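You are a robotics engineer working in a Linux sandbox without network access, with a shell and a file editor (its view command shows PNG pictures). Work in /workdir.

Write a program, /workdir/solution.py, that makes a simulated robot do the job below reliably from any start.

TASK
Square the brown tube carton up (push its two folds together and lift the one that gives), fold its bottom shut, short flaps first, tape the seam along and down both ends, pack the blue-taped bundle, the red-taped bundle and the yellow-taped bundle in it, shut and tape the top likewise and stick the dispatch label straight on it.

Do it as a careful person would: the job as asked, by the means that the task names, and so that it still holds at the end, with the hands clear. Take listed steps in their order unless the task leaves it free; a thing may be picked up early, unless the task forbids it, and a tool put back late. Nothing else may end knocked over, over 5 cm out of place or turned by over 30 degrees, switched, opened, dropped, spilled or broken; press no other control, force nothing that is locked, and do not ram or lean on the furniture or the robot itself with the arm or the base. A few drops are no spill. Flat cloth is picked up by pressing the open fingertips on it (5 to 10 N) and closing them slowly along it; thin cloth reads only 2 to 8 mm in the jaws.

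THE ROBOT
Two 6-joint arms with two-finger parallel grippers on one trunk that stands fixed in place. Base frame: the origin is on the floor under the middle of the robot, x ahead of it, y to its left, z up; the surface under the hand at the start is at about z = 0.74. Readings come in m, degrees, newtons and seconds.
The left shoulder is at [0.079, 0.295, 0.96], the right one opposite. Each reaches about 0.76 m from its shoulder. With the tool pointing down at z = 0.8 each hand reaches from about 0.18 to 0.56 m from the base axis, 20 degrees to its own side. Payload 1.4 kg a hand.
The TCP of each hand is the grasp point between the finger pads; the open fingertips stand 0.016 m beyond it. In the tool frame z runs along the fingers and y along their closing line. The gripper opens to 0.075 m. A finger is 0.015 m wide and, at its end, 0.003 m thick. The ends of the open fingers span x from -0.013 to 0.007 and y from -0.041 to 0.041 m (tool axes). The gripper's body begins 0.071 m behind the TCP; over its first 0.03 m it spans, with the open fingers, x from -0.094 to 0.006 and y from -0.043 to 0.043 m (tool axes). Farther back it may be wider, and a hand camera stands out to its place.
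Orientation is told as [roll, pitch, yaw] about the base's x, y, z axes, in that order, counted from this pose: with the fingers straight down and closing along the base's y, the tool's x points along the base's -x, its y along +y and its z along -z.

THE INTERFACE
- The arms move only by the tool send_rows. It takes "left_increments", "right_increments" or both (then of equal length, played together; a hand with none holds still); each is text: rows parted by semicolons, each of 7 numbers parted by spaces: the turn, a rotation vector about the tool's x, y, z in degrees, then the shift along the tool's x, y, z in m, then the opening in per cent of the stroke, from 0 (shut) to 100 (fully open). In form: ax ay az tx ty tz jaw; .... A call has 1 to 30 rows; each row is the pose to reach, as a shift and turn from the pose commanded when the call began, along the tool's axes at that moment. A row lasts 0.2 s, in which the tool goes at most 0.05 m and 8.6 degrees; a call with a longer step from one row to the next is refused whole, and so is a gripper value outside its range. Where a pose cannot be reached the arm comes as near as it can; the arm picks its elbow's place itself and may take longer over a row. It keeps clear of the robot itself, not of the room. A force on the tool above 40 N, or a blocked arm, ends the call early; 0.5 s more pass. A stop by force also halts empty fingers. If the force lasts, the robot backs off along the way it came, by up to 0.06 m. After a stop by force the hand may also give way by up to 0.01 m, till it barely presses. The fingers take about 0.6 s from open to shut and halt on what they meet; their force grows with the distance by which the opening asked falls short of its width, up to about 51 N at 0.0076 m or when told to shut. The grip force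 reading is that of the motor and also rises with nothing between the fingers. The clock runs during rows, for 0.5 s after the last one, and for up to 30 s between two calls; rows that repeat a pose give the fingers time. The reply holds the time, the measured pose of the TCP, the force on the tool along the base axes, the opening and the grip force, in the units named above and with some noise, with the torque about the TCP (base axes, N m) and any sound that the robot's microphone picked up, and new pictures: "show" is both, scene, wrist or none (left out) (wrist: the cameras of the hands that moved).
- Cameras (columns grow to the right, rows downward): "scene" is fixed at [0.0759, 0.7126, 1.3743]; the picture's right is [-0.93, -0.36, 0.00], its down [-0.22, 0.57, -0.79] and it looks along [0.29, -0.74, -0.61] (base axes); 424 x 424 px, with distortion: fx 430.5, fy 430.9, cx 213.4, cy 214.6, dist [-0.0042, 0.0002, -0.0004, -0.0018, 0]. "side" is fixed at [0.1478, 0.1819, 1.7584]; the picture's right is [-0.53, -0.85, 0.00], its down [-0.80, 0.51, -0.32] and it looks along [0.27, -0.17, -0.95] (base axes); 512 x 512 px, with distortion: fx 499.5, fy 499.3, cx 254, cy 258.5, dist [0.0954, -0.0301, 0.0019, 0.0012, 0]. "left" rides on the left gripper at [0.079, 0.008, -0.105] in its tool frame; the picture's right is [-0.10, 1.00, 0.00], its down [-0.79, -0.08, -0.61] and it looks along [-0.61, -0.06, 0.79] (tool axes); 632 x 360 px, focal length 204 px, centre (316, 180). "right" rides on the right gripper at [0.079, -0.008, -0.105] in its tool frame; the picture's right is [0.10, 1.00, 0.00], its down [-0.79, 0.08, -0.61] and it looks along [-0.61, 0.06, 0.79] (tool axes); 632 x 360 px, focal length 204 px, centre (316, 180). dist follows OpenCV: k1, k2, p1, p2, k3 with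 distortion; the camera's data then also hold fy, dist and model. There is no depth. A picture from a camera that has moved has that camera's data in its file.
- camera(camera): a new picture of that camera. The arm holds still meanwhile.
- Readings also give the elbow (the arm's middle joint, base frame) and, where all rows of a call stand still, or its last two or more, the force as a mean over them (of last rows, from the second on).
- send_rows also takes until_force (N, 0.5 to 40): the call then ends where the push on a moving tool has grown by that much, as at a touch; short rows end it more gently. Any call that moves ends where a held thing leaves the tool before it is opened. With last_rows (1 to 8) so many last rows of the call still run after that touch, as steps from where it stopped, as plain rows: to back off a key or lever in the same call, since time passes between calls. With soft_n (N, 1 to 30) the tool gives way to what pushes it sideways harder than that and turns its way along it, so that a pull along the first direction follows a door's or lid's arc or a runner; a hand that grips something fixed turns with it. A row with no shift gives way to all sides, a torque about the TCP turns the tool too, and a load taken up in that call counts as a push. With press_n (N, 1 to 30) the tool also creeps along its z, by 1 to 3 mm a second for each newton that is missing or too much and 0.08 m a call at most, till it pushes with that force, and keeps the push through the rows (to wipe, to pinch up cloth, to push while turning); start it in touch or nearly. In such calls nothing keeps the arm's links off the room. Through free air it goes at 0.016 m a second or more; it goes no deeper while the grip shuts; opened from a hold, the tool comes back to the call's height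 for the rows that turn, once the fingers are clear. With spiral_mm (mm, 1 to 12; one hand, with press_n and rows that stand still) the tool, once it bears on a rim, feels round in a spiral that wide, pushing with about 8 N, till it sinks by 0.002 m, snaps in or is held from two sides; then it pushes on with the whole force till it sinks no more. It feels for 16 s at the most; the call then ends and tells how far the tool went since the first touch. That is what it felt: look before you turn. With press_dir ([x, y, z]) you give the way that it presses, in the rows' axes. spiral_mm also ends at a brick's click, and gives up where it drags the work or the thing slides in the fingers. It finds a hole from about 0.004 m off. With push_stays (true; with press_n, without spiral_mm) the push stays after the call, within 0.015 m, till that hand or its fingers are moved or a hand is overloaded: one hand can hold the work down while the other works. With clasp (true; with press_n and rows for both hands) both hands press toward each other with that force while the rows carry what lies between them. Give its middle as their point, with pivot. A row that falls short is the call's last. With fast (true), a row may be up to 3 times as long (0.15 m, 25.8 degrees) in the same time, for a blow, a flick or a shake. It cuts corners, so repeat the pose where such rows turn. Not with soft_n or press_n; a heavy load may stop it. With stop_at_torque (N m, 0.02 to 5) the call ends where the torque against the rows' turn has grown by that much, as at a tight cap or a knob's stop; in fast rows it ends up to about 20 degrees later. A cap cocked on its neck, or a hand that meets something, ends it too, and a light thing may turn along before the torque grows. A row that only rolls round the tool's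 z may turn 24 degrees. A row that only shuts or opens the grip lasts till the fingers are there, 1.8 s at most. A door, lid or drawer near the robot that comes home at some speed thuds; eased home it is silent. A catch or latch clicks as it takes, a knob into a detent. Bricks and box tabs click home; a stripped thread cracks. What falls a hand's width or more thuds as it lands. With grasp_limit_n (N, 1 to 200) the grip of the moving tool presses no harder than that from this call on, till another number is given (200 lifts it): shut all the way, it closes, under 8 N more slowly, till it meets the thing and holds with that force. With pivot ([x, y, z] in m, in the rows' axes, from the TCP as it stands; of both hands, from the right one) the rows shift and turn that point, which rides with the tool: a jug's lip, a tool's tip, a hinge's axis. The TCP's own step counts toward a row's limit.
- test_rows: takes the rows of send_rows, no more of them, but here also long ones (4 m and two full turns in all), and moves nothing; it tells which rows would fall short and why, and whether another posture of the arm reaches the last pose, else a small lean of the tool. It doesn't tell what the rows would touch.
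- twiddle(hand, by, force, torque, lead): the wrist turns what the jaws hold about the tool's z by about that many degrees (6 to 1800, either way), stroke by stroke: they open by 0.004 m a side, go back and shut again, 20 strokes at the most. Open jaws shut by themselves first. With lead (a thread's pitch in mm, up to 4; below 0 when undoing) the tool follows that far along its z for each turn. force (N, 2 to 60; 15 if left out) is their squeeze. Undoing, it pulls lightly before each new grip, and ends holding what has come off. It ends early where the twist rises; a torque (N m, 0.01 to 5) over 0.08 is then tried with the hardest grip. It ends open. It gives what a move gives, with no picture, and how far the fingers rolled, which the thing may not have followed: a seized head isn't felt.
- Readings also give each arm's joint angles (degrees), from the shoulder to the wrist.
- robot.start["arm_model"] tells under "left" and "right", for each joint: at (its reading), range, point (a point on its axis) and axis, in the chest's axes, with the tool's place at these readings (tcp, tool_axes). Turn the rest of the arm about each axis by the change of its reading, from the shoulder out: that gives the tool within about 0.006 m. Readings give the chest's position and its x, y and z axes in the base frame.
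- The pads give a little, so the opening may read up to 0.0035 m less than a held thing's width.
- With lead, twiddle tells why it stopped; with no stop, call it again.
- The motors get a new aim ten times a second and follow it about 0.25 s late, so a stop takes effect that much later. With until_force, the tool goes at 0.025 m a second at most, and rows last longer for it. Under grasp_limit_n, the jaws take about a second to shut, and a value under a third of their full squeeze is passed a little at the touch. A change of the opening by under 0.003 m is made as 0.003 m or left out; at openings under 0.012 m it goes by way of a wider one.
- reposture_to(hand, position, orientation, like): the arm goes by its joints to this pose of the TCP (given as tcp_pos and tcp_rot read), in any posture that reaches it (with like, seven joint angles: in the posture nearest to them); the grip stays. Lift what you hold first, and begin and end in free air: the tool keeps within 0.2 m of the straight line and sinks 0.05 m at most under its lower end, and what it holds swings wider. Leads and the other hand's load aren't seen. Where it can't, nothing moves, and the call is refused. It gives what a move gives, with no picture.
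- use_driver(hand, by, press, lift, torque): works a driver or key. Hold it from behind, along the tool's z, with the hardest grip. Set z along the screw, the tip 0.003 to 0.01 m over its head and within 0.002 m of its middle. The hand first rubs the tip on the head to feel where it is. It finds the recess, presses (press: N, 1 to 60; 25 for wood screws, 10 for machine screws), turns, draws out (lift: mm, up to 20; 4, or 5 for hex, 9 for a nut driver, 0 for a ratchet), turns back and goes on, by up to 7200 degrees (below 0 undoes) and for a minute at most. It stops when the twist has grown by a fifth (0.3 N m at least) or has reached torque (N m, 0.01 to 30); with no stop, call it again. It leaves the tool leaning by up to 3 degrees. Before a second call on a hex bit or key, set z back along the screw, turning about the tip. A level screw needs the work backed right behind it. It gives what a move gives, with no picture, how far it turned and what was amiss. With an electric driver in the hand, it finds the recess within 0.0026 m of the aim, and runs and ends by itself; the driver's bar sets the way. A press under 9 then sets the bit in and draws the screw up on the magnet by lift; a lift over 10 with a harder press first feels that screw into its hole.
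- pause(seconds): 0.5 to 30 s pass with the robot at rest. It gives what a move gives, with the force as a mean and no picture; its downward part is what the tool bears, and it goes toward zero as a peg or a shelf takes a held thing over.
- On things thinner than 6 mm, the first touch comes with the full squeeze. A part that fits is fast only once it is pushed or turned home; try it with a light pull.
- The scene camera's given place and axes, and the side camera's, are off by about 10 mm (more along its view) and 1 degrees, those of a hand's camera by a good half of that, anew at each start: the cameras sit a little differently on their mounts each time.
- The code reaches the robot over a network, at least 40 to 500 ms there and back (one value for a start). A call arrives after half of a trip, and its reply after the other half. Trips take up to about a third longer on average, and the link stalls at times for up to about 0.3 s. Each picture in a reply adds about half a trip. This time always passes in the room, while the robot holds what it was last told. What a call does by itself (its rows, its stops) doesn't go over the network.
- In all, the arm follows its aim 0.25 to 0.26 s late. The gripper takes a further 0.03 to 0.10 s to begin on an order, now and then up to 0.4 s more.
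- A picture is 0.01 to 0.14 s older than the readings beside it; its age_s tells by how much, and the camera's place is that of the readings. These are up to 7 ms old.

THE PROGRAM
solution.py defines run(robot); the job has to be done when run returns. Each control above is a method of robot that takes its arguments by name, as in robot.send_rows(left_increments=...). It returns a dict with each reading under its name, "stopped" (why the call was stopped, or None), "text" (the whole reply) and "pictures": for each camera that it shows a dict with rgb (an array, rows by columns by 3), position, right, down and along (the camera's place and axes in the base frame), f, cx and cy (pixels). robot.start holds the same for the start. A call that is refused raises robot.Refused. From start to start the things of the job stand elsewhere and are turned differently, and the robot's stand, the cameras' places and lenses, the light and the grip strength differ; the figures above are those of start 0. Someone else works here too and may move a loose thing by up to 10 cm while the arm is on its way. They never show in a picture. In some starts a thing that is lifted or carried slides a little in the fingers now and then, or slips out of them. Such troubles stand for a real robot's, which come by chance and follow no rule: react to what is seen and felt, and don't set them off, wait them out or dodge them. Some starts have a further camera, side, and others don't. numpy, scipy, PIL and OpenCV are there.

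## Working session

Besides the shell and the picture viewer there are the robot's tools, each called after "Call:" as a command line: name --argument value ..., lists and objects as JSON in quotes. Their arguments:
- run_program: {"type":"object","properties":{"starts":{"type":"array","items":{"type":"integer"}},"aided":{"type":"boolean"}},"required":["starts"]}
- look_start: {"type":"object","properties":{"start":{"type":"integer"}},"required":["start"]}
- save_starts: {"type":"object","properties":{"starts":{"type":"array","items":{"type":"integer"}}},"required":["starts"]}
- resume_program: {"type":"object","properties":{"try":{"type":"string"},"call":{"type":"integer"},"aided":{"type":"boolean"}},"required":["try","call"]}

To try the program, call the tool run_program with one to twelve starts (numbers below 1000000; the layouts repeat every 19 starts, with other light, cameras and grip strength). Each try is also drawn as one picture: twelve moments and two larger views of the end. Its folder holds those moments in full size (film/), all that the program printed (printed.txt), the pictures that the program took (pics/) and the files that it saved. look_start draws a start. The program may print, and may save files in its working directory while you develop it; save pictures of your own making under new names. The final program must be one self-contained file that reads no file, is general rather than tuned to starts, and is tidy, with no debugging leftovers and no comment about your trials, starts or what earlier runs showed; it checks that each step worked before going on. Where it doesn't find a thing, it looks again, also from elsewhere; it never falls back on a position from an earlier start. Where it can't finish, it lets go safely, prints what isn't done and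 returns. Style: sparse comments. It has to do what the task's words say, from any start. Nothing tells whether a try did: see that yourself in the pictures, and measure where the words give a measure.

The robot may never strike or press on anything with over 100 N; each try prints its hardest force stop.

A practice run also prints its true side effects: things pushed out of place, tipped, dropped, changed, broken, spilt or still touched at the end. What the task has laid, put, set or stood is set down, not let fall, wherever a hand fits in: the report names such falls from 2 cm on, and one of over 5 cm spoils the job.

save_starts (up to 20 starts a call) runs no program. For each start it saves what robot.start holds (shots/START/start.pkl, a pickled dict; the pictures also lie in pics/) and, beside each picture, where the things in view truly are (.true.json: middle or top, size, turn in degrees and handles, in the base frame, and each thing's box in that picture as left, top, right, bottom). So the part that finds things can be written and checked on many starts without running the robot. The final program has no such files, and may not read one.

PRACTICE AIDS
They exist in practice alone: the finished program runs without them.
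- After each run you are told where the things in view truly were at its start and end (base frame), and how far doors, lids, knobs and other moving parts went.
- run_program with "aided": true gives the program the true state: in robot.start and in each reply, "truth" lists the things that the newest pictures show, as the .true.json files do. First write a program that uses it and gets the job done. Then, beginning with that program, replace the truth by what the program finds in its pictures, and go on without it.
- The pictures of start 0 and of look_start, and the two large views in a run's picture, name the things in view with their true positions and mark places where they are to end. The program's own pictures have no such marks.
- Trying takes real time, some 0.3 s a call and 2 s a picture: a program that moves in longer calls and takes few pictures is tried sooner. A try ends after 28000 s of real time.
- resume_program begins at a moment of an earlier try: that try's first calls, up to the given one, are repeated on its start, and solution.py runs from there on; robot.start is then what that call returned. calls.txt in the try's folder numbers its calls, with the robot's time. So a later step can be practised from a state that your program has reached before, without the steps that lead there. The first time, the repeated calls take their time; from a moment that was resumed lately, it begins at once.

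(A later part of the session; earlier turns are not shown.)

```bash
cd /workdir && cat src/70_opening.py
```

```text
# ---------------------------------------------------------------- clearing the table

WORK_PLACE = vec(0.38, -0.08, TABLE)


class Clearing(Planner):
    @plan(facing=EITHER, lean=(-10, 0, 55, 12))
    def taking(self, at, bundle, c):
        grip = with_point(TIP, vec(0, 0, 0.011), aim(90 * (1 - sign(c.facing)), c.lean))
        path = (at @ grip).moved(z=column(0.07, 0))
        ease = self.ease(self.stance("left", path, bundle.jaw), without=[bundle.name], avoid=self.boxes["carton"])
        return SimpleNamespace(ease=ease + 6, grip=grip, ready={"left": (path.listed()[0], bundle.jaw)})

    def parking(self, at, bundle, grip):
        """How well a place suits a bundle: for the hand, among the other things, and for being away from the work."""
        box, upright = bundle.boxes(at)[0], with_point(TIP, vec(0, 0, 0.011), aim(90 * (1 - sign(grip.R[1, 1]))))
        hands = [self.ease(self.stance("left", (at @ g).moved(z=column(0.07, 0)), bundle.jaw), without=[bundle.name]) for g in (grip, upright)]
        points = box.points((7, 2, 1))
        remote = np.minimum(norm(points - WORK_PLACE) - 0.53, FLAT.boxes(self.carton.at)[0].distance(points) - 0.16).min(-1)
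        return 2 * least(*hands), 2 * least(self.room(box, [bundle.name]) - 30, self.support(box) - 15), 400 * np.minimum(remote, 0)

    def parking_place(self, bundle, grip):
        """A better place for a bundle, or None."""
        c = search(lambda c: self.parking(spot(c.x, c.y, c.yaw), bundle, grip), 12, 2,
                   x=(0.2, 0.42, 0.6, 2), y=(0.1, 0.7, 0.75, 2), yaw=(-180, 0, 180, 0))
        goal = spot(c.x, c.y, c.yaw)
        (hand, _, remote), (*fits, better) = self.parking(self.at[bundle.name], bundle, grip), self.parking(goal, bundle, grip)
        return goal if min(fits) > 0 and (better > remote + 10 or hand < 20) else None

    def park(self, bundle):
        motion = self.best(self.taking, self.at[bundle.name], bundle)
        goal = self.parking_place(bundle, motion.grip)
        if goal:
            self.lift(bundle, self.taking, bundle, facing=motion.c.facing)
            self.lay(bundle, goal)

    def clear_table(self):
        self.place(Lying(self.at["carton"], 2))
        waiting = sorted(BUNDLES, key=lambda bundle: norm(self.at[bundle.name].p - self.carton.at.p))

        def park_next():
            self.park(waiting[-1])
            waiting.pop()

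        self.persist(lambda: not waiting, park_next, 8)


# ---------------------------------------------------------------- squaring the carton up

FOLD, HINGE, FLAP_EDGE = vec(-0.123, 0, 0.002), vec(0.12, 0, 0.003), 0.1305


def toward(at, x=0.0, y=0.0, z=0.0):
    return act(at.R, vec(x, y, z))


def on_wall(at, angle, radius, out=0.0, along=0.0):
    """A place on the rising wall of the lying carton."""
    return at @ (HINGE + vec(radius * cos(angle) + out * sin(angle), along, radius * sin(angle) - out * cos(angle)))


def pinch(flap, along, radius, facing, lean):
    return with_point(TIP, flap @ vec(0, along, radius), flap.R @ aim(90 * facing, lean))


class Opening(Clearing):
    cracked, pin_height = False, 0.0055

    @plan(left_along=(-0.04, 0, 0.04, 1), left_yaw=(-60, 45, 150, 1), left_lean=(0, 15, 45),
          right_along=(-0.04, 0, 0.04, 1), right_yaw=(30, 135, 240, 1), right_lean=(0, 15, 45))
    def sliding(self, carton, goal, c):
        at = carton.at.blend(goal, column(0, 0.25, 0.5, 0.75, 1))
        grips = {"left": with_point(TIP, vec(-0.085, c.left_along, 0.008), aim(c.left_yaw, c.left_lean)),
                 "right": with_point(TIP, vec(0.105, c.right_along, 0.011), aim(c.right_yaw, c.right_lean))}
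        ease = least(self.ease(*[self.stance(hand, at @ grips[hand]) for hand in HANDS]), 15 + self.room(FLAT.boxes(carton.at.blend(goal, column(0.25, 0.5, 0.75)))[0]))
        return SimpleNamespace(ease=ease, tips={hand: at @ grips[hand] for hand in HANDS},
                               ready={hand: ((carton.at @ grips[hand]).moved(z=0.04), 0) for hand in HANDS})

    def slide(self, goal):
        """Both hands press on the flat carton and draw it along."""
        m, self.cracked = self.prepare(self.sliding, goal), False
        ends = {hand: m.tips[hand].listed() for hand in HANDS}
        self.move(0.05, **{hand: [ends[hand][0].moved(z=0.005), pushing(hand, ends[hand][0], -4 * UP)] for hand in HANDS})
        drag = {hand: 2.2 * unit(ends[hand][-1].p - ends[hand][0].p) for hand in HANDS}
        self.move(0.05, 15, **{hand: pushing(hand, m.tips[hand], drag[hand] - 4 * UP) for hand in HANDS})
        self.move(0.06, **{hand: [ends[hand][-1], ends[hand][-1].moved(z=0.05)] for hand in HANDS})
        self.place(self.carton.but(at=goal))
        self.review(HANDS)

    @plan(end=EITHER, pin_at=(-0.07, 0.005, 0.01), pin_turn=(-36, 0, 36, 3), pin_tilt=(7, 9, 10), camera=EITHER, swing=(-30, 0, 30), lean=(36, 44, 54))
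    def cracking(self, carton, c):
        at, end, camera = carton.at, sign(c.end), sign(c.camera)
        R = at.R @ rx(-end * c.pin_tilt) @ aim(90 * end + c.pin_turn)
        pin = with_point(vec(0.007, 0, 0.016), at @ vec(c.pin_at, end * FLAP_EDGE, 0), R)
        out = toward(at, y=end)
        finger = TIP - vec(0, camera * 0.2 * STROKE, 0)
        R = at.R @ aim(180 + c.swing, c.lean, 90 * camera)
        angles = column(1, 3, 6, 10, 15, 20, 25, 30)
        lift = with_point(finger, on_wall(at, angles, 0.148, along=end * 0.103) - 0.002 * UP, R)
        inward = np.minimum(angles, 4)
        force = toward(at, -inward * cos(angles) - 2 * sin(angles), 0, 2 * cos(angles) - inward * sin(angles))
        beside = with_point(finger, on_wall(at, column(0, 0, 15, 30), column(0.195, 0.14, 0.14, 0.14), along=end * 0.103), R)
        risen = carton.but(corner=30)
        left = self.stance("left", Pose(pin.p + out * column(0.015, -0.012, -0.012, -0.012)[..., None], pin.R))
        ease = least(self.ease(left, self.stance("right", beside, 40)), self.ease(left, touch=risen.boxes()) + 8,
                     self.room(Box(at, (-0.124, -0.131, 0), (0.284, 0.131, 0.1))), 15 + self.support(Box(at, (-0.12, -0.07, 0), (0.12, 0.07, 0))))
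        start = with_point(finger, at @ vec(0.295, end * 0.103, 0.001), R)
        return SimpleNamespace(ease=ease, pin=pin, out=out, lift=lift, force=force, finger=finger, start=start,
                               ready={"left": (Pose(pin.p + 0.012 * out + 0.035 * UP, pin.R), 0), "right": (start.moved(z=0.03), 40)})

    def crack(self):
        """The left fingertip pins the rim of the lower flap, which stands out a little, while the right lifts the fold."""
        m = self.prepare(self.cracking)
        outside = Pose(m.pin.p + 0.01 * m.out, m.pin.R)
        higher = self.feel_table(left=outside, right=m.start)
        level, near = outside.moved(z=higher["left"] + self.pin_height), vec(0.004, 0.004, 0.0012)
        self.exact(near, left=level, right=m.start.moved(z=higher["right"] + 0.0035))
        for inward in (0.007, 0.013, 0.019):
            self.exact(near, left=Pose(level.p - inward * m.out, level.R))
        pinned = Pose(self.tool("left").p - 0.003 * UP, m.pin.R)
        pushed = m.out * min(0.0, (pinned.p - m.pin.p) @ m.out + 0.004)
        self.move(0.04, left=pushing("left", pinned.moved(z=-0.002), -3 * UP - 0.3 * m.out))
        rim = self.tool("left").p[2] - outside.p[2] - higher["left"]
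        self.pin_height += -0.0015 if rim > 0.005 else 0.0008
        if rim > 0.005:
            self.move(0.05, left=[pinned, m.ready["left"][0]])
            raise Trouble("the fingertip has missed the flap's rim")
        self.move(0.05, left=pushing("left", pinned, -11 * UP - 0.5 * m.out))
        for inward in (0.012, 0.024):
            self.exact(near, right=m.start.moved(*pushed + toward(self.carton.at, -inward, 0, higher["right"] + 0.0025)))
        self.move(0.03, right=pushing("right", m.lift.moved(*pushed + higher["right"] * UP), m.force, m.finger))
        self.move(0.05, left=[pinned, Pose(pinned.p + 0.015 * m.out + 0.012 * UP, pinned.R), m.ready["left"][0].moved(z=0.03)])
        at = self.carton.at.moved(*pushed)
        away = toward(at, 1)
        top = self.tool("right")
        self.move(0.05, right=[Pose(top.p + 0.03 * away - 0.035 * UP, top.R), m.start.moved(z=0.012), m.start.moved(z=0.05)])
        self.place(self.carton.but(at=at, corner=6))
        self.cracked = True
        self.review(HANDS)

    @plan(left_tilt=(-25, 0, 25), left_camera=EITHER, right_tilt=(-25, 0, 25), right_camera=EITHER, lean=(8, 15, 28))
    def squaring(self, carton, c):
        at = carton.at

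        def left(angle, out=0.0):
            R = at.R @ rx(c.left_tilt) @ aim(0, np.interp(angle, (50, 100), (31, 58)), 90 * sign(c.left_camera))
            return with_point(TIP, at @ (FOLD - vec(out, 0, 0)), R)

        R = at.R @ rx(c.right_tilt) @ aim(180, c.lean, 90 * sign(c.right_camera))

        def right(angle, out=0.0):
            low, high = on_wall(at, angle, WIDTH) + toward(at, 0.004, 0, -0.01), on_wall(at, angle, 0.146, 0.006)
            return with_point(TIP, low + np.clip((np.asarray(angle)[..., None] - 80) / 15, 0, 1) * (high - low) + toward(at, out), R)

        def top(angle, inward=0.03):
            return with_point(TIP, on_wall(at, angle, WIDTH) + toward(at, -inward, 0, 0.005), R)

        angles, outs = column(5, 30, 60, 90, 115), column(0.02, 0, 0, 0, 0)
        ease = least(self.ease(self.stance("left", left(angles, outs)), self.stance("right", right(angles, outs))),
                     self.ease(self.stance("left", left(115, 0.07).moved(z=0.01))), self.ease(self.stance("right", top(135))),
                     self.room(Box(at, (-0.124, -0.131, 0), (0.28, 0.131, 0.1))), self.room(Box(at, (-0.24, -0.131, 0.05), (0.2, 0.131, 0.167))))
        angle = np.maximum(carton.corner, 5)
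        return SimpleNamespace(ease=ease, left=left, right=right, top=top,
                               ready={"left": (left(angle, 0.018).moved(z=0.03), 0), "right": (right(angle, 0.02).moved(z=0.03), 0)})

    def square(self):
        """The hands push the two folds together while the right one rises; bent well past square, the tube stays so."""
        m = self.prepare(self.squaring)
        at, first = self.carton.at, max(self.carton.corner, 5)
        self.exact(0.002, left=m.left(first, 0.006).moved(z=0.006), right=m.right(first, 0.008))
        self.move(0.05, left=pushing("left", m.left(first, 0.006), -6 * UP))
        at = at.along(-0.006)
        m = self.squaring(self.carton.but(at=at), m.c)
        angles = column(first, first, *np.arange(first, 90, 5), 90, 95, 100, 105, 110, 115, 118)
        push = np.interp(angles, (15, 20, 30, 35, 45, 50, 70, 80, 90, 95), (12, 8, 8, 6, 6, 4, 4, 3, 3, 1.5))
        push[:2] *= column(0.25, 0.65)
        right = m.right(angles)
        line = unit(at @ FOLD - right @ TIP) * push[..., None]
        line = np.where(angles[..., None] > 90, toward(at, -push, 0, -np.interp(angles, (95, 115), (0, 1.5))), line + 0.5 * UP)
        backing = -line * vec(0.8, 0.8, 0) - UP * np.interp(angles, (30, 80), (6, 2))[..., None]
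        lefts, rights = pushing("left", m.left(angles), backing).listed(), pushing("right", right, line).listed()
        half, self.cracked = max(3, int((angles < 48).sum())), False
        self.move(0.04, left=lefts[:half], right=rights[:half])
        between = (self.tool("right") @ TIP - self.tool("left") @ TIP) - (right.listed()[half - 1] @ TIP - at @ FOLD)
        if between @ toward(at, 1) > 0.025:
            self.move(0.05, left=[*lefts[half - 1::-1], m.ready["left"][0]], right=[*rights[half - 1::-1], m.right(first, 0.03), m.right(first, 0.03).moved(z=0.03)])
            raise Trouble("the tube has stayed flat")
        self.move(0.04, left=lefts[half:], right=rights[half:])
        self.move(0.04, right=[pushing("right", m.top(118, -0.006).moved(z=0.012), toward(at, -1)), m.top(118, 0.01).moved(z=0.012),
                               pushing("right", m.top(116, 0.03), -4 * UP)])
        self.move(0.1, left=m.left(115, 0.09).moved(z=0.01))
        self.place(self.carton.but(at=at, corner=135))
        self.rest("left")
        down = column(4, 4, 4, 4, 5, 5, 2.5, 2, 1.5, 0)
        angles = column(120, 125, 130, 135, 135, 135, 125, 115, 105, 95)
        self.move(0.05, right=[pushing("right", m.top(angles), toward(at, 0, 0, -down)), m.top(95).moved(z=0.05)])
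        self.place(self.carton.but(corner=88))
        self.review(HANDS, *self.guesses())

    def open_up(self):
        x, y, yaw = *self.carton.at.p[:2], self.carton.at.yaw
        begun = self.carton.corner > 15 or self.cracked

        def uses(carton):
            return [(self.squaring, carton)] + ([] if begun else [(self.cracking, carton), (self.grasping, carton.but(corner=88), "right")])

        if self.well_placed(uses, -6 if begun else 12, self.sliding, self.slide, x=(0.25, x, 0.6), y=(-0.25, y, 0.35), yaw=(yaw - 50, yaw, yaw + 50)):
            self.square() if begun else self.crack()

    def square_up(self):
        self.persist(lambda: self.carton.corner > 68, self.open_up, 10)

    # ------------------------------------------------------------ standing it up

    def upper_pinch(self, carton, bend, c):
        return pinch(carton.flap(1, -bend), c.along, FLAP - 0.035, sign(c.facing), c.lean)

    @plan(facing=EITHER, lean=(-20, 25, 70, 2), along=(-0.06, 0, 0.06, 2), bend=(5, 15, 25))
    def grasping(self, carton, hand, c):
        first = self.upper_pinch(carton, c.bend, c)
        arm = self.stance(hand, first.along(z=column(-0.05, 0)), 70)
        ease = least(self.ease(arm, touch=[carton.leaf(1, -c.bend)]), 8 + self.ease(arm, avoid=[carton.leaf(k) for k in (0, 2, 3)]))
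        return SimpleNamespace(ease=ease, first=first)

    @plan(**grasping.ranges, last=(70, 85, 90))
    def standing(self, carton, hand, goal, c):
        goal = goal.turned(rz(180.0 * (np.abs(wrap(goal.yaw - carton.at.yaw - 30)) > 90)))
        grasp = self.grasping(carton, hand, c)
        grip, half = carton.frame.inv() @ self.upper_pinch(carton, 0, c), CARD + WIDTH / 2 * sin(carton.corner)
        foot, end = (carton.frame @ Pose((0, -half, -carton.height), rx(-90))), goal.along(y=-half)

        def tilted(foot, tilt):
            return foot @ Pose(R=rx(90 - tilt)) @ Pose((0, half, carton.height))

        share = column(*np.linspace(0, 1, 7))
        frames = tilted(foot.blend(end, share).moved(z=0.03), c.bend + share * (c.last - 5 - c.bend))
        tilts = c.last - 10 + column(0, 0.5, 1) * (100 - c.last)
        hinge = carton.frame.inv() @ carton.flap(1, 0)
        landing = tilted(end, tilts) @ hinge.turned(ry(-(tilts - np.minimum(tilts, c.last)))) @ (hinge.inv() @ grip)
        final = tilted(end, 90) @ hinge.turned(ry(c.last - 90)) @ (hinge.inv() @ grip)
        bulk = Box(frames, (-0.13, -half, -carton.height), (0.13, half, FLAP))
        ease = least(grasp.ease, self.ease(self.stance(hand, frames @ grip)), self.ease(self.stance(hand, landing)), self.room(bulk),
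                     25 + self.support(Carton(goal).bulk()), self.ease(self.stance(hand, final.along(z=-0.05), 50)))
        return SimpleNamespace(ease=ease, first=grasp.first, carry=frames @ grip, landing=landing, final=final,
                               ready={hand: (grasp.first.along(z=-0.055), 70)})

    def stand(self, hand, goal):
        """Pinches the upper flap, swings the carton upright just clear of the table, and sets it down."""
        m = self.prepare(self.standing, hand, goal)
        lying = self.carton
        self.move(0.05, **{hand: m.first.moved(z=-0.012)})
        self.move(0.05, jaw={hand: 0}, **{hand: [m.first] * 3})
        if not 0.001 < self.width(hand) < 0.006:
            self.grip(hand, 60)
            raise Trouble("the flap is not in the fingers")
        upright = Carton(goal, min(lying.corner, 90), OPEN, lying.sealed)
        try:
            self.move(0.08, 25, **{hand: pushing(hand, m.carry, UP)})
            self.move(0.05, **{hand: m.landing})
            self.grip(hand, 50)
            self.move(0.06, **{hand: m.final.along(z=-0.05)})
        except Trouble:
            self.withdraw()
        self.place(upright)
        self.review([hand], lying)
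```

```bash
cd /workdir && cat src/90_packing.py src/95_run.py
```

```text
# ---------------------------------------------------------------- turning the carton over

class Turning(Taping):
    @plan(along=(-0.05, 0, 0.06, 8), swing=(-35, 10, 50), left_lean=(25, 50, 70), right_lean=(25, 55, 72))
    def shifting(self, carton, goal, c):
        def tip(hand, at, out=0.0):
            k, R = (3, aim(180 + c.swing, c.left_lean)) if hand == "left" else (1, aim(180, c.right_lean))
            return carton.but(at=at).wall(k) @ with_point(TIP, vec(0.004 + out, (k - 2) * c.along, -0.025), R)

        jaws, on_way = {"left": 0, "right": 90}, carton.at.blend(goal, column(0, 0.33, 0.66, 1))
        arms = [self.stance(hand, tip(hand, on_way, column(0.03, 0, 0, 0.03)), jaws[hand]) for hand in HANDS]
        bulk = carton.but(at=carton.at.blend(goal, column(0.33, 0.66, 1))).bulk()
        return SimpleNamespace(ease=least(self.ease(*arms), self.room(bulk), self.support(bulk) + 25), tip=tip,
                               ready={hand: (tip(hand, carton.at, 0.03), jaws[hand]) for hand in HANDS})

    def shift(self, goal):
        """Slides the shut carton along between one fingertip on its far wall and two on its near wall."""
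        m = self.prepare(self.shifting, goal)
        at = self.carton.at
        on_way = at.blend(goal, np.array([0, *np.linspace(0, 1, 7), 1]))
        pull = 3.0 * self.carton.sealed * unit(goal.p - at.p) * column(0, *[1] * 7, 0)
        self.move(0.06, **{hand: m.tip(hand, at, 0.004) for hand in HANDS})
        self.move(0.05, 20, **{hand: pushing(hand, m.tip(hand, on_way), pull + toward(on_way, y=3 if hand == "left" else -3)) for hand in HANDS})
        self.move(0.05, **{hand: [m.tip(hand, goal), m.tip(hand, goal, 0.03)] for hand in HANDS})
        self.place(self.carton.but(at=goal))
        self.review(HANDS, self.carton.but(at=at))

    @plan(swing=(-20, 10, 50), left_lean=(50, 65, 78), camera=EITHER, right_lean=(40, 55, 68))
    def toppling(self, carton, c):
        foot = carton.wall(3).along(CARD / 2, 0, -carton.height)

        def left(angle, height, out=0.0):
            return with_point(TIP, foot.turned(ry(angle)) @ vec(out, 0, height), foot.R @ aim(180 + c.swing, c.left_lean, 90 * sign(c.camera)))

        def right(angle, out=0.0):
            return with_point(TIP, foot.turned(ry(angle)) @ vec(-0.167 - out, 0, 0.155), foot.R @ ry(0.3 * angle) @ aim(0, c.right_lean))

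        lying = Lying(carton.at.turned(rz(180)).along(y=0.2), 90, OPEN, True)
        lefts = left(column(0, 20, 45, 80, 82), column(0.045, 0.045, 0.15, 0.155, 0.24), column(0.03, 0, 0, 0, 0))
        ease = least(self.ease(self.stance("left", lefts), self.stance("right", right(column(0, 20, 45, 45, 45), column(0.03, 0, 0, 0, 0)), 90)),
                     self.room(Box(foot, (-0.17, -0.125, 0), (0.185, 0.125, 0.17))), self.room(Box(foot, (-0.1, -0.125, 0.1), (0.12, 0.125, 0.25))),
                     self.support(Box(foot, (0, -0.11, 0), (0.185, 0.11, 0))) + 5)
        return SimpleNamespace(ease=ease, left=left, right=right, lying=lying, ready={"left": (left(0, 0.045, 0.03), 0), "right": (right(0, 0.03), 90)})

    def topple(self):
        """The right hand tips the carton over; the left first stops its foot, then catches it and lets it down."""
        m, upright = self.prepare(self.toppling), self.carton
        first = vec(0, 5, 10, 15, 20)
        self.move(0.05, left=m.left(0, 0.045, 0.003), right=m.right(0, 0.004))
        self.move(0.05, left=m.left(first, 0.045), right=m.right(first))
        self.move(0.12, left=[m.left(20, 0.045, 0.02), m.left(45, 0.15)])
        self.move(0.05, right=m.right(vec(25, 30, 35, 40, 45)))
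        self.move(0.06, left=[m.left(vec(55, 65), 0.15), m.left(vec(72, 80), 0.155), m.left(82, 0.24)])
        self.place(m.lying)
        self.review(HANDS, upright)

    def lay_down(self):
        def uses(carton):
            return [(self.toppling, carton), (self.grasping, Lying(carton.at.turned(rz(180)).along(y=0.2), 90, OPEN, True), "right")]

        if self.well_placed(uses, 10, self.shifting, self.shift, x=(0.3, 0.43, 0.6), y=(-0.32, -0.13, 0.1), yaw=(140, 178, 215)):
            self.topple()

    def turn_over(self):
        self.persist(lambda: isinstance(self.carton, Lying), self.lay_down)


# ---------------------------------------------------------------- packing

# The hand's way in: its place along the carton, its height over the table, and its shares of the lean and of the way to a slot.
WAY_IN = np.array([(-0.015, 0.265, 1, 0), (-0.015, 0.225, 1, 0), (0.004, 0.215, 0.75, 0), (0.002, 0.185, 0, 0), (0, 0.13, 0, 0),
                   (0, 0.09, 0, 0.46), (0, 0.055, 0, 1), (0, 0.036, 0, 1)])


class Packing(Turning):
    @plan(lean=(10, 20, 24), near_tilt=(3, 10, 17, 1), far_tilt=(-26, -18, -12, 1), middle_tilt=(-14, -2, 6, 1))
    def packing(self, carton, c):
        slots = (0.041, c.near_tilt), (-0.047, c.far_tilt), (-0.003, c.middle_tilt)

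        def put(slot, along, height, leant, aside):
            across, tilt = slots[slot]
            return carton.at @ Pose(vec(along, aside * across, height), rx(aside * tilt) @ aim(180, leant * c.lean))

        above = self.stance("left", put(0, *WAY_IN[[0, 2, 3]].T[..., None]))
        inside = [self.stance("left", put(slot, *WAY_IN[6:].T[..., None])) for slot in range(3)]
        ease = least(*map(self.ease, [above, *inside]), *[15 + arm.gap(carton.leaf(k), FINGERS) for arm in inside for k in range(4)])
        return SimpleNamespace(ease=ease, put=put, ready={"left": (put(0, *WAY_IN[0]), 0)})

    def put_in(self, bundle, slot):
        if self.best(self.taking, self.at[bundle.name], bundle, lean=(0, 0, 0)).ease < 5:
            self.park(bundle)
        self.lift(bundle, self.taking, bundle, lean=(0, 0, 0))
        m, meant = self.prepare(self.packing), self.grips[bundle.name]
        self.check_grip(bundle, "left")
        way = (m.put(slot, *WAY_IN.T) @ meant.inv() @ self.grips[bundle.name]).listed()
        self.move(0.06, left=way[:-1])
        self.set_down(bundle, way[-1], 62)
        self.move(0.1, left=[way[-1].along(z=-0.04), m.put(slot, 0, vec(0.14, 0.2, 0.245), vec(0, 0.25, 0.75), 0)])
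        if not self.shows_inside(bundle):
            self.look_for(bundle)
            raise Trouble("the %s is not in the carton" % bundle.name)
        self.packed.append(bundle.name)

    def advance_packing(self, bundle, slot):
        if self.carton.bulk().distance(self.at[bundle.name].p[None] + 0.03 * UP) < -0.01:
            self.stand_by(self.best(self.packing, self.carton))
            if self.shows_inside(bundle):
                del self.boxes[bundle.name]
                return self.packed.append(bundle.name)
            self.look_for(bundle)
        elif self.stands_well(lambda carton: [(self.packing, carton)], 3, **FOLDING_SPOTS):
            self.put_in(bundle, slot)

    def shows_inside(self, bundle):
        points = self.carton.at @ vec(*np.meshgrid(np.arange(-0.1, 0.1, 0.005), np.arange(-0.075, 0.076, 0.005)), 0.035)
        return (evidence(self.shoot("left"), bundle.colour, points) > 0.3).sum() > 6

    def pack(self):
        self.packed = []
        for slot, bundle in enumerate(BUNDLES):
            self.persist(lambda: bundle.name in self.packed, lambda: self.advance_packing(bundle, slot))


# ---------------------------------------------------------------- labelling

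LABEL_BALLS = np.array([(x, y, LABEL_HEIGHT - 0.008 - 0.35 * (x + 0.045), 0.016) for x in (-0.02, 0.01, 0.04) for y in (-0.024, 0, 0.024)])
NIPPED = vec(0.012 - LABEL_HALF[0], 0, 0)


class Labelling(Packing):
    @plan(swing=(-35, 0, 35, 8), lean=(58, 70, 80), camera=EITHER, end=EITHER, along=(-0.04, 0, 0.04, 8), pad_yaw=(-180, 0, 180, 0), pad_lean=(5, 35, 65))
    def labelling(self, carton, hand, c):
        place = carton.frame @ Pose(vec(c.along, 0.038, CARD / 2), rz(90 + 90 * sign(c.end)))

        def grip(lean, ahead=0.0, up=0.0):
            return with_point(TIP, NIPPED + vec(ahead, 0, up), aim(c.swing, lean, 90 * sign(c.camera)))

        def taken(back=0.0, up=0.0):
            return self.at[LABEL.name] @ grip(c.lean, -back, LABEL_HEIGHT + up)

        def laid(ahead, up, slid=Pose()):
            return place @ slid.inv() @ grip(c.lean - 5, ahead - 0.005, up)

        def pad(up):
            return place @ with_point(TIP, vec(0.025, 0, up), aim(c.pad_yaw, c.pad_lean))

        taking = self.stance(hand, taken(column(0.035, 0, 0.04), column(0.01, 0, 0.07)), 35)
        laying = self.stance(hand, laid(column(0.02, 0, -0.04), column(0.09, 0.006, 0.025)))
        ease = least(self.ease(taking, avoid=[carton.bulk()], without=[LABEL.name]), 10 + laying.gap(carton.bulk(), FINGERS),
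                     self.ease(laying, self.stance(OTHER[hand], pad(column(0.11, 0, 0)), 30)))
        return SimpleNamespace(ease=ease, grip=grip, taken=taken, laid=laid, pad=pad, place=place, ready={hand: (taken(0.035, 0.01), 35)})

    def label_shows(self, views, at):
        """The fit of a label that lies flat at about this pose, or None."""
        fit = adjust(lambda v: LABEL.shapes(at @ spot(*v, z=-LABEL_HEIGHT)), (0, 0, 0), (0.01, 0.01, 5), views, (20, 10, 5, 3))
        return fit if fit.share > 0.5 and fit.matched > 20 else None

    def label_in_hand(self, hand, flat):
        """How the drooping label is shifted and turned in the fingers."""
        def sheet(v):
            at = flat @ spot(*v[:3], z=0) @ Pose(NIPPED, ry(v[3]) @ rx(v[4]))
            edges = [at @ vec(x, vec(-1, 1) * LABEL_HALF[1], -v[5] * x * x) for x in np.linspace(-0.012, 0.102, 4)]
            return [("white", [np.vstack(pair) for pair in zip(edges, edges[1:])])]

        other = OTHER[hand]
        self.peer(other, flat.p, slope=(45, 70, 89), distance=(0.17, 0.22, 0.4), avoid=self.wary(0.03))
        fit = adjust(sheet, (0, 0, 0, 0, 0, 1), (0.004, 0.004, 5, 8, 6, 1), self.views_of_load(hand, other), (20, 10, 5, 3))
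        return spot(*fit.values[:3], z=0) if fit.share > 0.6 and fit.matched > 20 else Pose()

    def take_label(self, hand, m):
        self.stand_by(m)
        if not self.check(LABEL, hand):
            return False
        self.exact(**{hand: m.taken()})
        self.grip(hand, 0)
        self.move(0.06, **{hand: m.taken(vec(0.01, 0.04, 0.05), vec(0.015, 0.07, 0.12))})
        self.hold(hand, m.grip(m.c.lean, up=LABEL_HEIGHT), LABEL_BALLS)
        if self.label_shows(self.views_of_load(hand, hand), self.at[LABEL.name].moved(z=LABEL_HEIGHT)):
            self.hold(hand)
            return False
        self.label = "in hand"
        return True

    def lay_label(self, hand, m):
        """One hand lays the label down, far end first, and lets go of it once the other presses on it."""
        other = OTHER[hand]
        self.go(hand, m.laid(0.02, 0.09), 0.15)
        self.grip(other, 30)
        slid = self.label_in_hand(hand, self.tool(hand) @ m.grip(90).inv())
        self.go(other, m.pad(0.11))
        self.inspect(HANDS)
        m = self.suited(self.labelling, self.carton, hand, m.c)
        self.label = "laid"
        self.hold(hand)
        self.move(0.04, **{hand: m.laid(vec(0.02, 0.017, 0.012, 0.006, 0), vec(0.09, 0.06, 0.04, 0.02, 0.006), slid)})
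        self.move(0.06, **{other: [m.pad(0.03), m.pad(0.004), pushing(other, m.pad(0), -5 * UP)]})
        self.grip(hand, 20)
        self.move(0.04, **{hand: m.laid(vec(-0.025, -0.04), vec(0.012, 0.025), slid)})
        self.move(0.06, **{other: [m.pad(0.003), m.pad(0.09)]})
        self.rest(other, hand)

    def advance_label(self):
        carton = self.carton
        if self.label == "laid":
            return self.wipe(carton.frame @ self.label_place)
        if self.label == "on feeder":
            self.labeller = max(HANDS, key=lambda hand: self.best(self.labelling, carton, hand).ease)
        hand, m = self.labeller, self.best(self.labelling, carton, self.labeller, **self.label_grip)
        if self.label == "on feeder" and m.ease < 5:
            for hand in HANDS:
                goal, ease = self.best_spot(lambda at: [(self.labelling, carton.but(at=at), hand), (self.shifting, carton, at)],
                                            x=(0.3, carton.at.p[0], 0.6), y=(-0.3, carton.at.p[1], 0.25), yaw=(100, carton.at.yaw % 360, 200))
                if ease > m.ease + 5:
                    return self.shift(goal)
        if self.label == "in hand" or self.take_label(self.labeller, m):
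            self.label_grip = {name: getattr(m.c, name) for name in ("swing", "lean", "camera")}
            self.label_place = carton.frame.inv() @ m.place
            self.lay_label(self.labeller, m)

    def stick(self):
        self.label, self.label_grip = "on feeder", {}
        self.persist(lambda: self.label == "rubbed down", self.advance_label, 8)
        place = self.carton.frame @ self.label_place
        self.rest("left")
        self.peer("right", place.p, slope=(50, 75, 89), avoid=self.wary(0.03))
        fit = self.label_shows(self.shoot("right", *self.fixed), place)
        if not fit or abs(fit.values[2]) > 8:
            raise Trouble("the label does not lie straight on the carton")

    @plan(turn=(-25, 0, 25), end=EITHER, lean=(-10, 15, 45), hold_at=(-0.1, 0, 0.1, 1), hold_yaw=(-180, 0, 180, 0), hold_lean=(10, 45, 65))
    def wiping(self, carton, hand, place, c):
        def pad(along, up):
            return place @ with_point(TIP, vec(along * sign(c.end), 0, up), aim(90 - 90 * sign(c.end) + c.turn, c.lean))

        def steady(up):
            return carton.frame @ with_point(TIP, vec(c.hold_at, -0.068, up), aim(c.hold_yaw, c.hold_lean))

        arms = self.stance(hand, pad(column(0.05, 0.05, -0.05), column(0.05, 0, 0)), 75), self.stance(OTHER[hand], steady(column(0.05, 0, 0)))
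        return SimpleNamespace(ease=self.ease(*arms), pad=pad, steady=steady, ready={hand: (pad(0.045, 0.05), 25), OTHER[hand]: (steady(0.05), 0)})

    def wipe(self, place):
        """One hand steadies the carton while the other rubs the label down."""
        hand = max(HANDS, key=lambda hand: self.best(self.wiping, self.carton, hand, place).ease)
        other, m = OTHER[hand], self.best(self.wiping, self.carton, hand, place)
        self.stand_by(m)
        self.move(0.08, **{other: m.steady(0.006)})
        self.bear_down(other, m.steady(0.002))
        for jaw in (25, 70):
            self.move(0.08, jaw={hand: jaw}, **{hand: [m.pad(0.048, 0.015), m.pad(0.048, 0.003)]})
            self.move(0.05, **{hand: [pushing(hand, m.pad(vec(0.048, -0.052), 0), -4 * UP), m.pad(-0.052, 0.015)]})
        self.move(0.08, **{hand: m.pad(0.045, 0.05), other: [m.steady(0.006), m.steady(0.05)]})
        self.label = "rubbed down"

    def gun_at_home(self):
        far, turned = self.at[GUN.name].gap(self.homes[GUN.name]) if GUN.name in self.homes else (0, 0)
        return far < 0.025 and turned < 12

    def finish(self):
        self.persist(self.gun_at_home, lambda: self.turn_gun(self.homes[GUN.name]))
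        self.rest()

    def give_up(self):
        for step in (self.free_hands, self.finish):
            try:
                step()
            except (Trouble, self.robot.Refused):
                pass


# ---------------------------------------------------------------- the job

def run(robot):
    job = Labelling(robot)
    steps = [("find the things", job.survey), ("clear the work place", job.clear_table), ("square the carton up", job.square_up),
             ("stand it bottom up", job.stand_up), ("shut and tape the bottom", job.close), ("turn the carton over", job.turn_over),
             ("stand it top up", lambda: job.stand_up(job.packing)), ("pack the bundles", job.pack), ("shut and tape the top", job.close),
             ("stick the label on", job.stick), ("put the tape gun back", job.finish)]
    for k, (_, step) in enumerate(steps):
        try:
            step()
        except (Trouble, robot.Refused) as trouble:
            print("Not done: %s. Reason: %s." % ("; ".join(name for name, _ in steps[k:]), trouble))
            return job.give_up()
```

```bash
cd /workdir && cat rg sm.py | head -60; cat dev/runner.py | head -150; ls runs | tail -15
```

```text
#!/bin/bash
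# rg RUN FROM TO [width] : the log between two calls
awk -v a=$2 -v b=$3 '{n=$1; sub(/^</,"",n); n+=0; if(n>=a&&n<=b) print}' runs/$1/log.txt | sed 's/; the commanded pose is now the measured one//; s/send_rows> //; s/  */ /g; s/\[ /[/g; s/ \]/]/g' | grep -v "${5:-^NOTHING}" | cut -c1-${4:-150}
"""sm.py BATCH: one paragraph per run"""
import sys,glob,re,os
for d in sorted(glob.glob('runs/%s*'%sys.argv[1]),key=lambda d:(len(d),d)):
    if not os.path.exists(d+'/log.txt'): continue
    out=[]
    for l in open(d+'/log.txt'):
        l=l.rstrip(); m=re.match(r' *(\d+) +([A-Z_]{3,}) ?(.*)',l)
        if m and m[2] not in ('TROUBLE','END','SLID'): out.append(m[2].lower()[:6]+('@'+m[1] if m[2] in('TAPE','STICK','CRACK','STAND','SHIFT','TOPPLE','FOLD','SLIDE','SQUARE') else ''))
        elif m: out.append('[%s %s %s]'%(m[1],m[2][0],re.sub(r'^in | +(?= )','',m[3])[:70]))
        elif re.match(r' *<\d+ ',l):
            t=re.sub(r'heard: ((rip|snap)(, )?)+$','',l.split('> ',1)[1])
            if t.strip(): out.append('<%s %s>'%(l.split()[0][1:],t[:70]))
        elif 'tape_shows False' in l or 'shows_inside False' in l: out.append('!'+l.split()[1])
    s=' '.join(x for x in out if x not in('survey','open_u','free_h','fold_n','drag')); s=re.sub(r'\b(\w+)( \1\b)+',lambda m:'%s*%d'%(m[1],len(m[0].split())),s)
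    print(d.split('start')[-1]+':',s[:int(os.environ.get('W',900))],'|',open(d+'/printed.txt').read().strip()[-200:])
import traceback, os, re
def sp(P): return "(%.3f %.3f %.1f)" % (*P.p[:2], P.yaw)
def sc(c): return "%s%s c%.0f f%s" % (type(c).__name__[0], sp(c.at), c.corner, np.round(c.flaps).astype(int))
def tru(name):
    t = TRUTH.get(name); return "" if not t else "true(%.3f %.3f %.3f %.1f)" % (*t["centre"], t["yaw"])
BEFORE = {}
def changes():
    out = []
    for n, t in sorted(TRUTH.items()):
        if "now" in t and "back wall" not in n and "right wall" not in n: k, v = "".join(w[0] for w in n.split()[3:5]), np.array([t["now"]]); lim = 1.5
        elif "yaw" in t and "inside" not in n and "leaflet" not in n: k, v = n.split()[-1][:3] if "bundle" not in n else n[0], np.array([*np.multiply(t["centre"], 1000), 2 * t["yaw"]]); lim = 2
        else: continue
        if k not in BEFORE or np.abs(BEFORE[k] - v).max() > lim:
            BEFORE[k] = v; out.append(k + ("%.0f" % v[0] if len(v) == 1 else "(%.0f %.0f %.0f %.0f)" % (*v[:3], v[3] / 2)))
    return " ".join(out)
def overlay(name, views, shapes):
    ims = []
    for v in views:
        im = np.uint8(np.clip(v.rgb[..., ::-1], 0, 255)).copy()
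        for col, sol in shapes:
            s = outline(v, sol)
            if len(s):
                for p in v.project(between(np.vstack(sol), s)): cv2.circle(im, tuple(np.round(p).astype(int)), 1, (0, 255, 0), -1)
        ims.append(cv2.resize(im, None, fx=360 / im.shape[0], fy=360 / im.shape[0]))
    cv2.imwrite(name + ".jpg", np.hstack(ims))
def instrument(job, robot):
    cls = type(job); last = {}
    def wrap_(name, before=None, after=None):
        f = getattr(cls, name)
        def g(self, *a, **k):
            if before: before(name, a, k)
            t = time.process_time()
            try: r = f(self, *a, **k)
            except Trouble as e:
                if not getattr(e, "seen", 0): log("%4d  TROUBLE in %s: %s" % (robot.n, name, str(e)[:60])); e.seen = 1
                raise
            if after: after(name, a, r, time.process_time() - t)
            return r
        setattr(cls, name, g)
    def checkpoint(name, a, k):
        log("%4d %s %s  t=%.0f" % (robot.n, name.upper(), " ".join(sp(x) if isinstance(x, Pose) else getattr(x, "name", str(x)[:20]) for x in a), robot.t))
        save("ck_%d.pkl" % robot.n, state_of(job))
    def shot(name, a, r, t): last.setdefault("v", []).extend(r)
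    def fresh(name, a, k): last["v"] = []
    def fitted(name, a, r, t): last["fit"] = r; last.setdefault("shares", []).append(float(round(r.share, 2)))
    def seen(name, a, r, t):
        log("%4d   %s %s %s share %s n %d %s" % (robot.n, name, r, sc(job.carton), last.pop("shares")[-8:], last["fit"].matched, tru("brown tube carton")))
        overlay("o_%04d" % robot.n, last["v"][-4:], job.carton.shapes()); save("v_%d.pkl" % robot.n, plain(last["v"]))
    def checked(name, a, r, t):
        n = {"label": "dispatch label", "tape gun": "blue tape gun"}.get(a[0].name, a[0].name.replace(" ", "-taped "))
        log("%4d   %s %s %s %s %s" % (robot.n, name, a[0].name, r, sp(job.at[a[0].name]), tru(n)))
        overlay("o_%04d" % robot.n, last["v"][-4:], a[0].shapes(job.at[a[0].name]))
    def gripped(name, a, r, t):
        th = a[0]; at = job.tool(th.hand) @ job.grips[th.name].inv(); n = {"tape gun": "blue tape gun"}.get(th.name, th.name.replace(" ", "-taped "))
        log("%4d   grip %s %s share %.2f n %d est %s %s tilt %s" % (robot.n, th.name, np.round(r.values * (1000, 1000, 1000, 1, 1, 1), 1), r.share, r.matched, np.round(at @ vec(0, 0, 0.029 if th is GUN else 0.0175), 3), tru(n), TRUTH.get(n, {}).get("tilt")))
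        overlay("o_%04d" % robot.n, last["v"][-4:], th.shapes(at))
    def result(name, a, r, t): log("%4d   %s %s" % (robot.n, name, sp(r) if isinstance(r, Pose) else (np.round(r.values, 3), round(r.share, 2)) if hasattr(r, "values") else r), tru("dispatch label") if "label" in name else "")
    adjust_ = adjust
    def adjusted(*a, **k): r = adjust_(*a, **k); last["fits"] = last.get("fits", [])[-4:] + [r]; return r
    globals()["adjust"] = adjusted; check_grip = cls.check_grip
    def regripped(self, th, *h):
        try: return check_grip(self, th, *h)
        except Trouble:
            log("%4d   fits %s" % (robot.n, [(np.round(r.values * (1000, 1000, 1000, 1, 1, 1))[::2].tolist(), round(float(r.share), 2), int(r.matched)) for r in last["fits"] if len(r.values) == 6])); save("v_%d.pkl" % robot.n, plain(last["v"])); save("ck_%d.pkl" % robot.n, state_of(job)); raise
    cls.check_grip = regripped
    wrap_("check_grip", fresh, gripped)
    for name in ("taped", "shows_inside", "label_shows", "label_in_hand"): wrap_(name, None, result)
    def planned(name, a, r, t): log("%4d   plan %s %.0f [%s] %.1fs" % (robot.n, a[0].__name__, r.ease, " ".join("%s=%.3g" % kv for kv in vars(r.c).items() if kv[0] != "ease"), t))
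    def spotted(name, a, r, t): log("%4d   spot %s %.0f %.1fs" % (robot.n, sp(r[0]), r[1], t))
    send = cls.send
    def told(self, rows, **o):
        count = len(next(iter(rows.values()))); step = (CHUNK if last.get("drawing") or not TAPE_ONLY else 0) or count
        for i in range(0, count, step):
            try: send(self, {h: r[i:i + step] for h, r in rows.items()}, **o, **(dict(show=SHOW) if CHUNK and SHOW and not last.get("going") else {}))
            finally:
                for th in (GUN, *BUNDLES):
                    t = TRUTH.get({"tape gun": "blue tape gun"}.get(th.name, th.name.replace(" ", "-taped ")))
                    if th.name not in self.grips or not t or t["n"] != robot.n: last.pop(th.name, 0) if th.name not in self.grips else 0; continue
                    p = 1000 * (self.tool(th.hand).inv() @ np.array(t["centre"])); w = 1000 * self.width(th.hand)
                    p0, w0 = last.setdefault(th.name, (p, w))
                    if 1.5 < abs(w - w0) < 12 or w < 10: log("%4d   SLID %s %s w%.1f -> %s w%.1f" % (robot.n, th.name, p0.round(), w0, p.round(), w)); last[th.name] = (p, w)
                if VERBOSE and last.get("drawing"):
                    g, b = TRUTH["blue tape gun"], dict(TRUTH["brown tube carton"]); b["top"] = min([b["centre"] + rz(b["yaw"]) @ (0, s, 0) for s in (0.0818, -0.0818)], key=lambda p: norm(p - self.carton.at.p)); est = self.tool("right") @ self.grips[GUN.name].inv()
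                    n = est.R[:, 2]; v = np.subtract(g["centre"], g["handles"][0]); v = unit(v - n * (v @ n)); R = np.column_stack([v, np.cross(n, v), n]) @ rz(-10.38)
                    F = spot(*b["top"][:2], self.carton.at.yaw + wrap(b["yaw"] - self.carton.at.yaw, 180), self.carton.frame.p[2]); G = F.inv() @ Pose(g["centre"], R); E = self.carton.frame.inv() @ est
                    hh = lambda G: np.degrees(np.arctan2(-G.R[2, 0], -G.R[0, 0]))
                    log("%4d     true %s h%.0f n%s | est %s h%.0f | f%s" % (robot.n, np.round(1000 * (G @ ROLLER)).astype(int), hh(G), np.round(np.degrees(G.R[::2, 2])).astype(int), np.round(1000 * (E @ NOSE)).astype(int), hh(E),
                        np.round(F.R.T @ self.felt("right", self.grips[GUN.name].inv() @ NOSE), 1)), re.sub(r"gun\(.*?\)", "", changes()))
                elif VERBOSE and not last.get("going"):
                    log("%4d     " % robot.n + " ".join("%s%s f%s w%.1f" % (h[0].upper(), "[%.0f %.0f %.1f]" % tuple(1000 * (self.tool(h) @ TIP)), np.round(self.felt(h), 1), 1000 * self.width(h)) for h in rows),
                        changes())
    cls.send = told; go = cls.go
    def going(self, *a, **k):
        last["going"] = 1
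        try: go(self, *a, **k)
        finally: last["going"] = 0
    cls.go = going
    wrap_("draw", lambda *a: last.update(drawing=1), lambda *a: last.update(drawing=0))
    for name in CHECKPOINTS:
        if hasattr(cls, name): wrap_(name, checkpoint)
    def surveyed(name, a, r, t): log("  ".join("%s %s" % (n, sp(p)) for n, p in job.at.items()))
    def keep(name, a, r, t): save("v_survey.pkl", plain(a[0]))
    def spied(name, a, r, t): save("v_survey.pkl", plain(a[1])) if "footing" not in vars(job) and a[0] is LEAFLET or a[0].name not in job.at and r is None else 0
    wrap_("survey", None, surveyed); wrap_("map_table", None, keep); wrap_("spy", None, spied); wrap_("shoot", None, shot); wrap_("fit", None, fitted); wrap_("inspect", fresh, seen); wrap_("locate", fresh, seen)
    wrap_("check", fresh, checked); wrap_("best", None, planned); wrap_("best_spot", None, spotted); wrap_("go"); wrap_("stand_by"); wrap_("move")
TAPE_ONLY = 1
CHECKPOINTS = "lay_tape survey park open_up slide crack square stand crease trap roll_in haul flatten turn_gun tape shift topple put_in stick take_label lay_label wipe free_hands drag finish".split()
def run(robot):
    robot = Spy(robot, FIRST); job = JOB(robot)
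    if STATE: job.__dict__.update(unpack(pickle.loads(zlib.decompress(base64.b64decode(STATE)))))
    instrument(job, robot); t = time.process_time()
    try:
        for stage in STAGES:
            log("%4d == %s" % (robot.n, stage)); save("ck_%d.pkl" % robot.n, state_of(job)); exec(stage if "(" in stage else "job.%s()" % stage)
    except Trouble as e: print("TROUBLE", stage, e)
    except Exception: print(traceback.format_exc()[-900:])
    log("%4d END t=%.0f cpu=%.0f" % (robot.n, robot.t, time.process_time() - t)); save("ck_%d.pkl" % robot.n, state_of(job)); save("truth.pkl", TRUTH)
119_start4
120_start4
121_start4
122_start4
123_start0
123_start10
123_start11
123_start13
123_start17
123_start2
123_start3
123_start9
124_start13
125_start13
126_start13
```

```bash
cd /workdir && ls runs/123_start2 | head -20; ls runs/123_start2/film | head -20; tail -c 3500 runs/123_start2/printed.txt | cut -c1-220
```

```text
calls.txt
ck_0.pkl
ck_124.pkl
ck_140.pkl
ck_163.pkl
ck_182.pkl
ck_196.pkl
ck_207.pkl
ck_219.pkl
ck_239.pkl
ck_256.pkl
ck_275.pkl
ck_288.pkl
ck_317.pkl
ck_392.pkl
ck_412.pkl
ck_432.pkl
ck_452.pkl
ck_472.pkl
ck_48.pkl
00_0s.png
01_103s.png
02_238s.png
03_422s.png
04_511s.png
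05_617s.png
06_779s.png
07_885s.png
08_994s.png
09_1116s.png
10_1244s.png
11_1322s.png
TROUBLE close the carton cannot be made out
```

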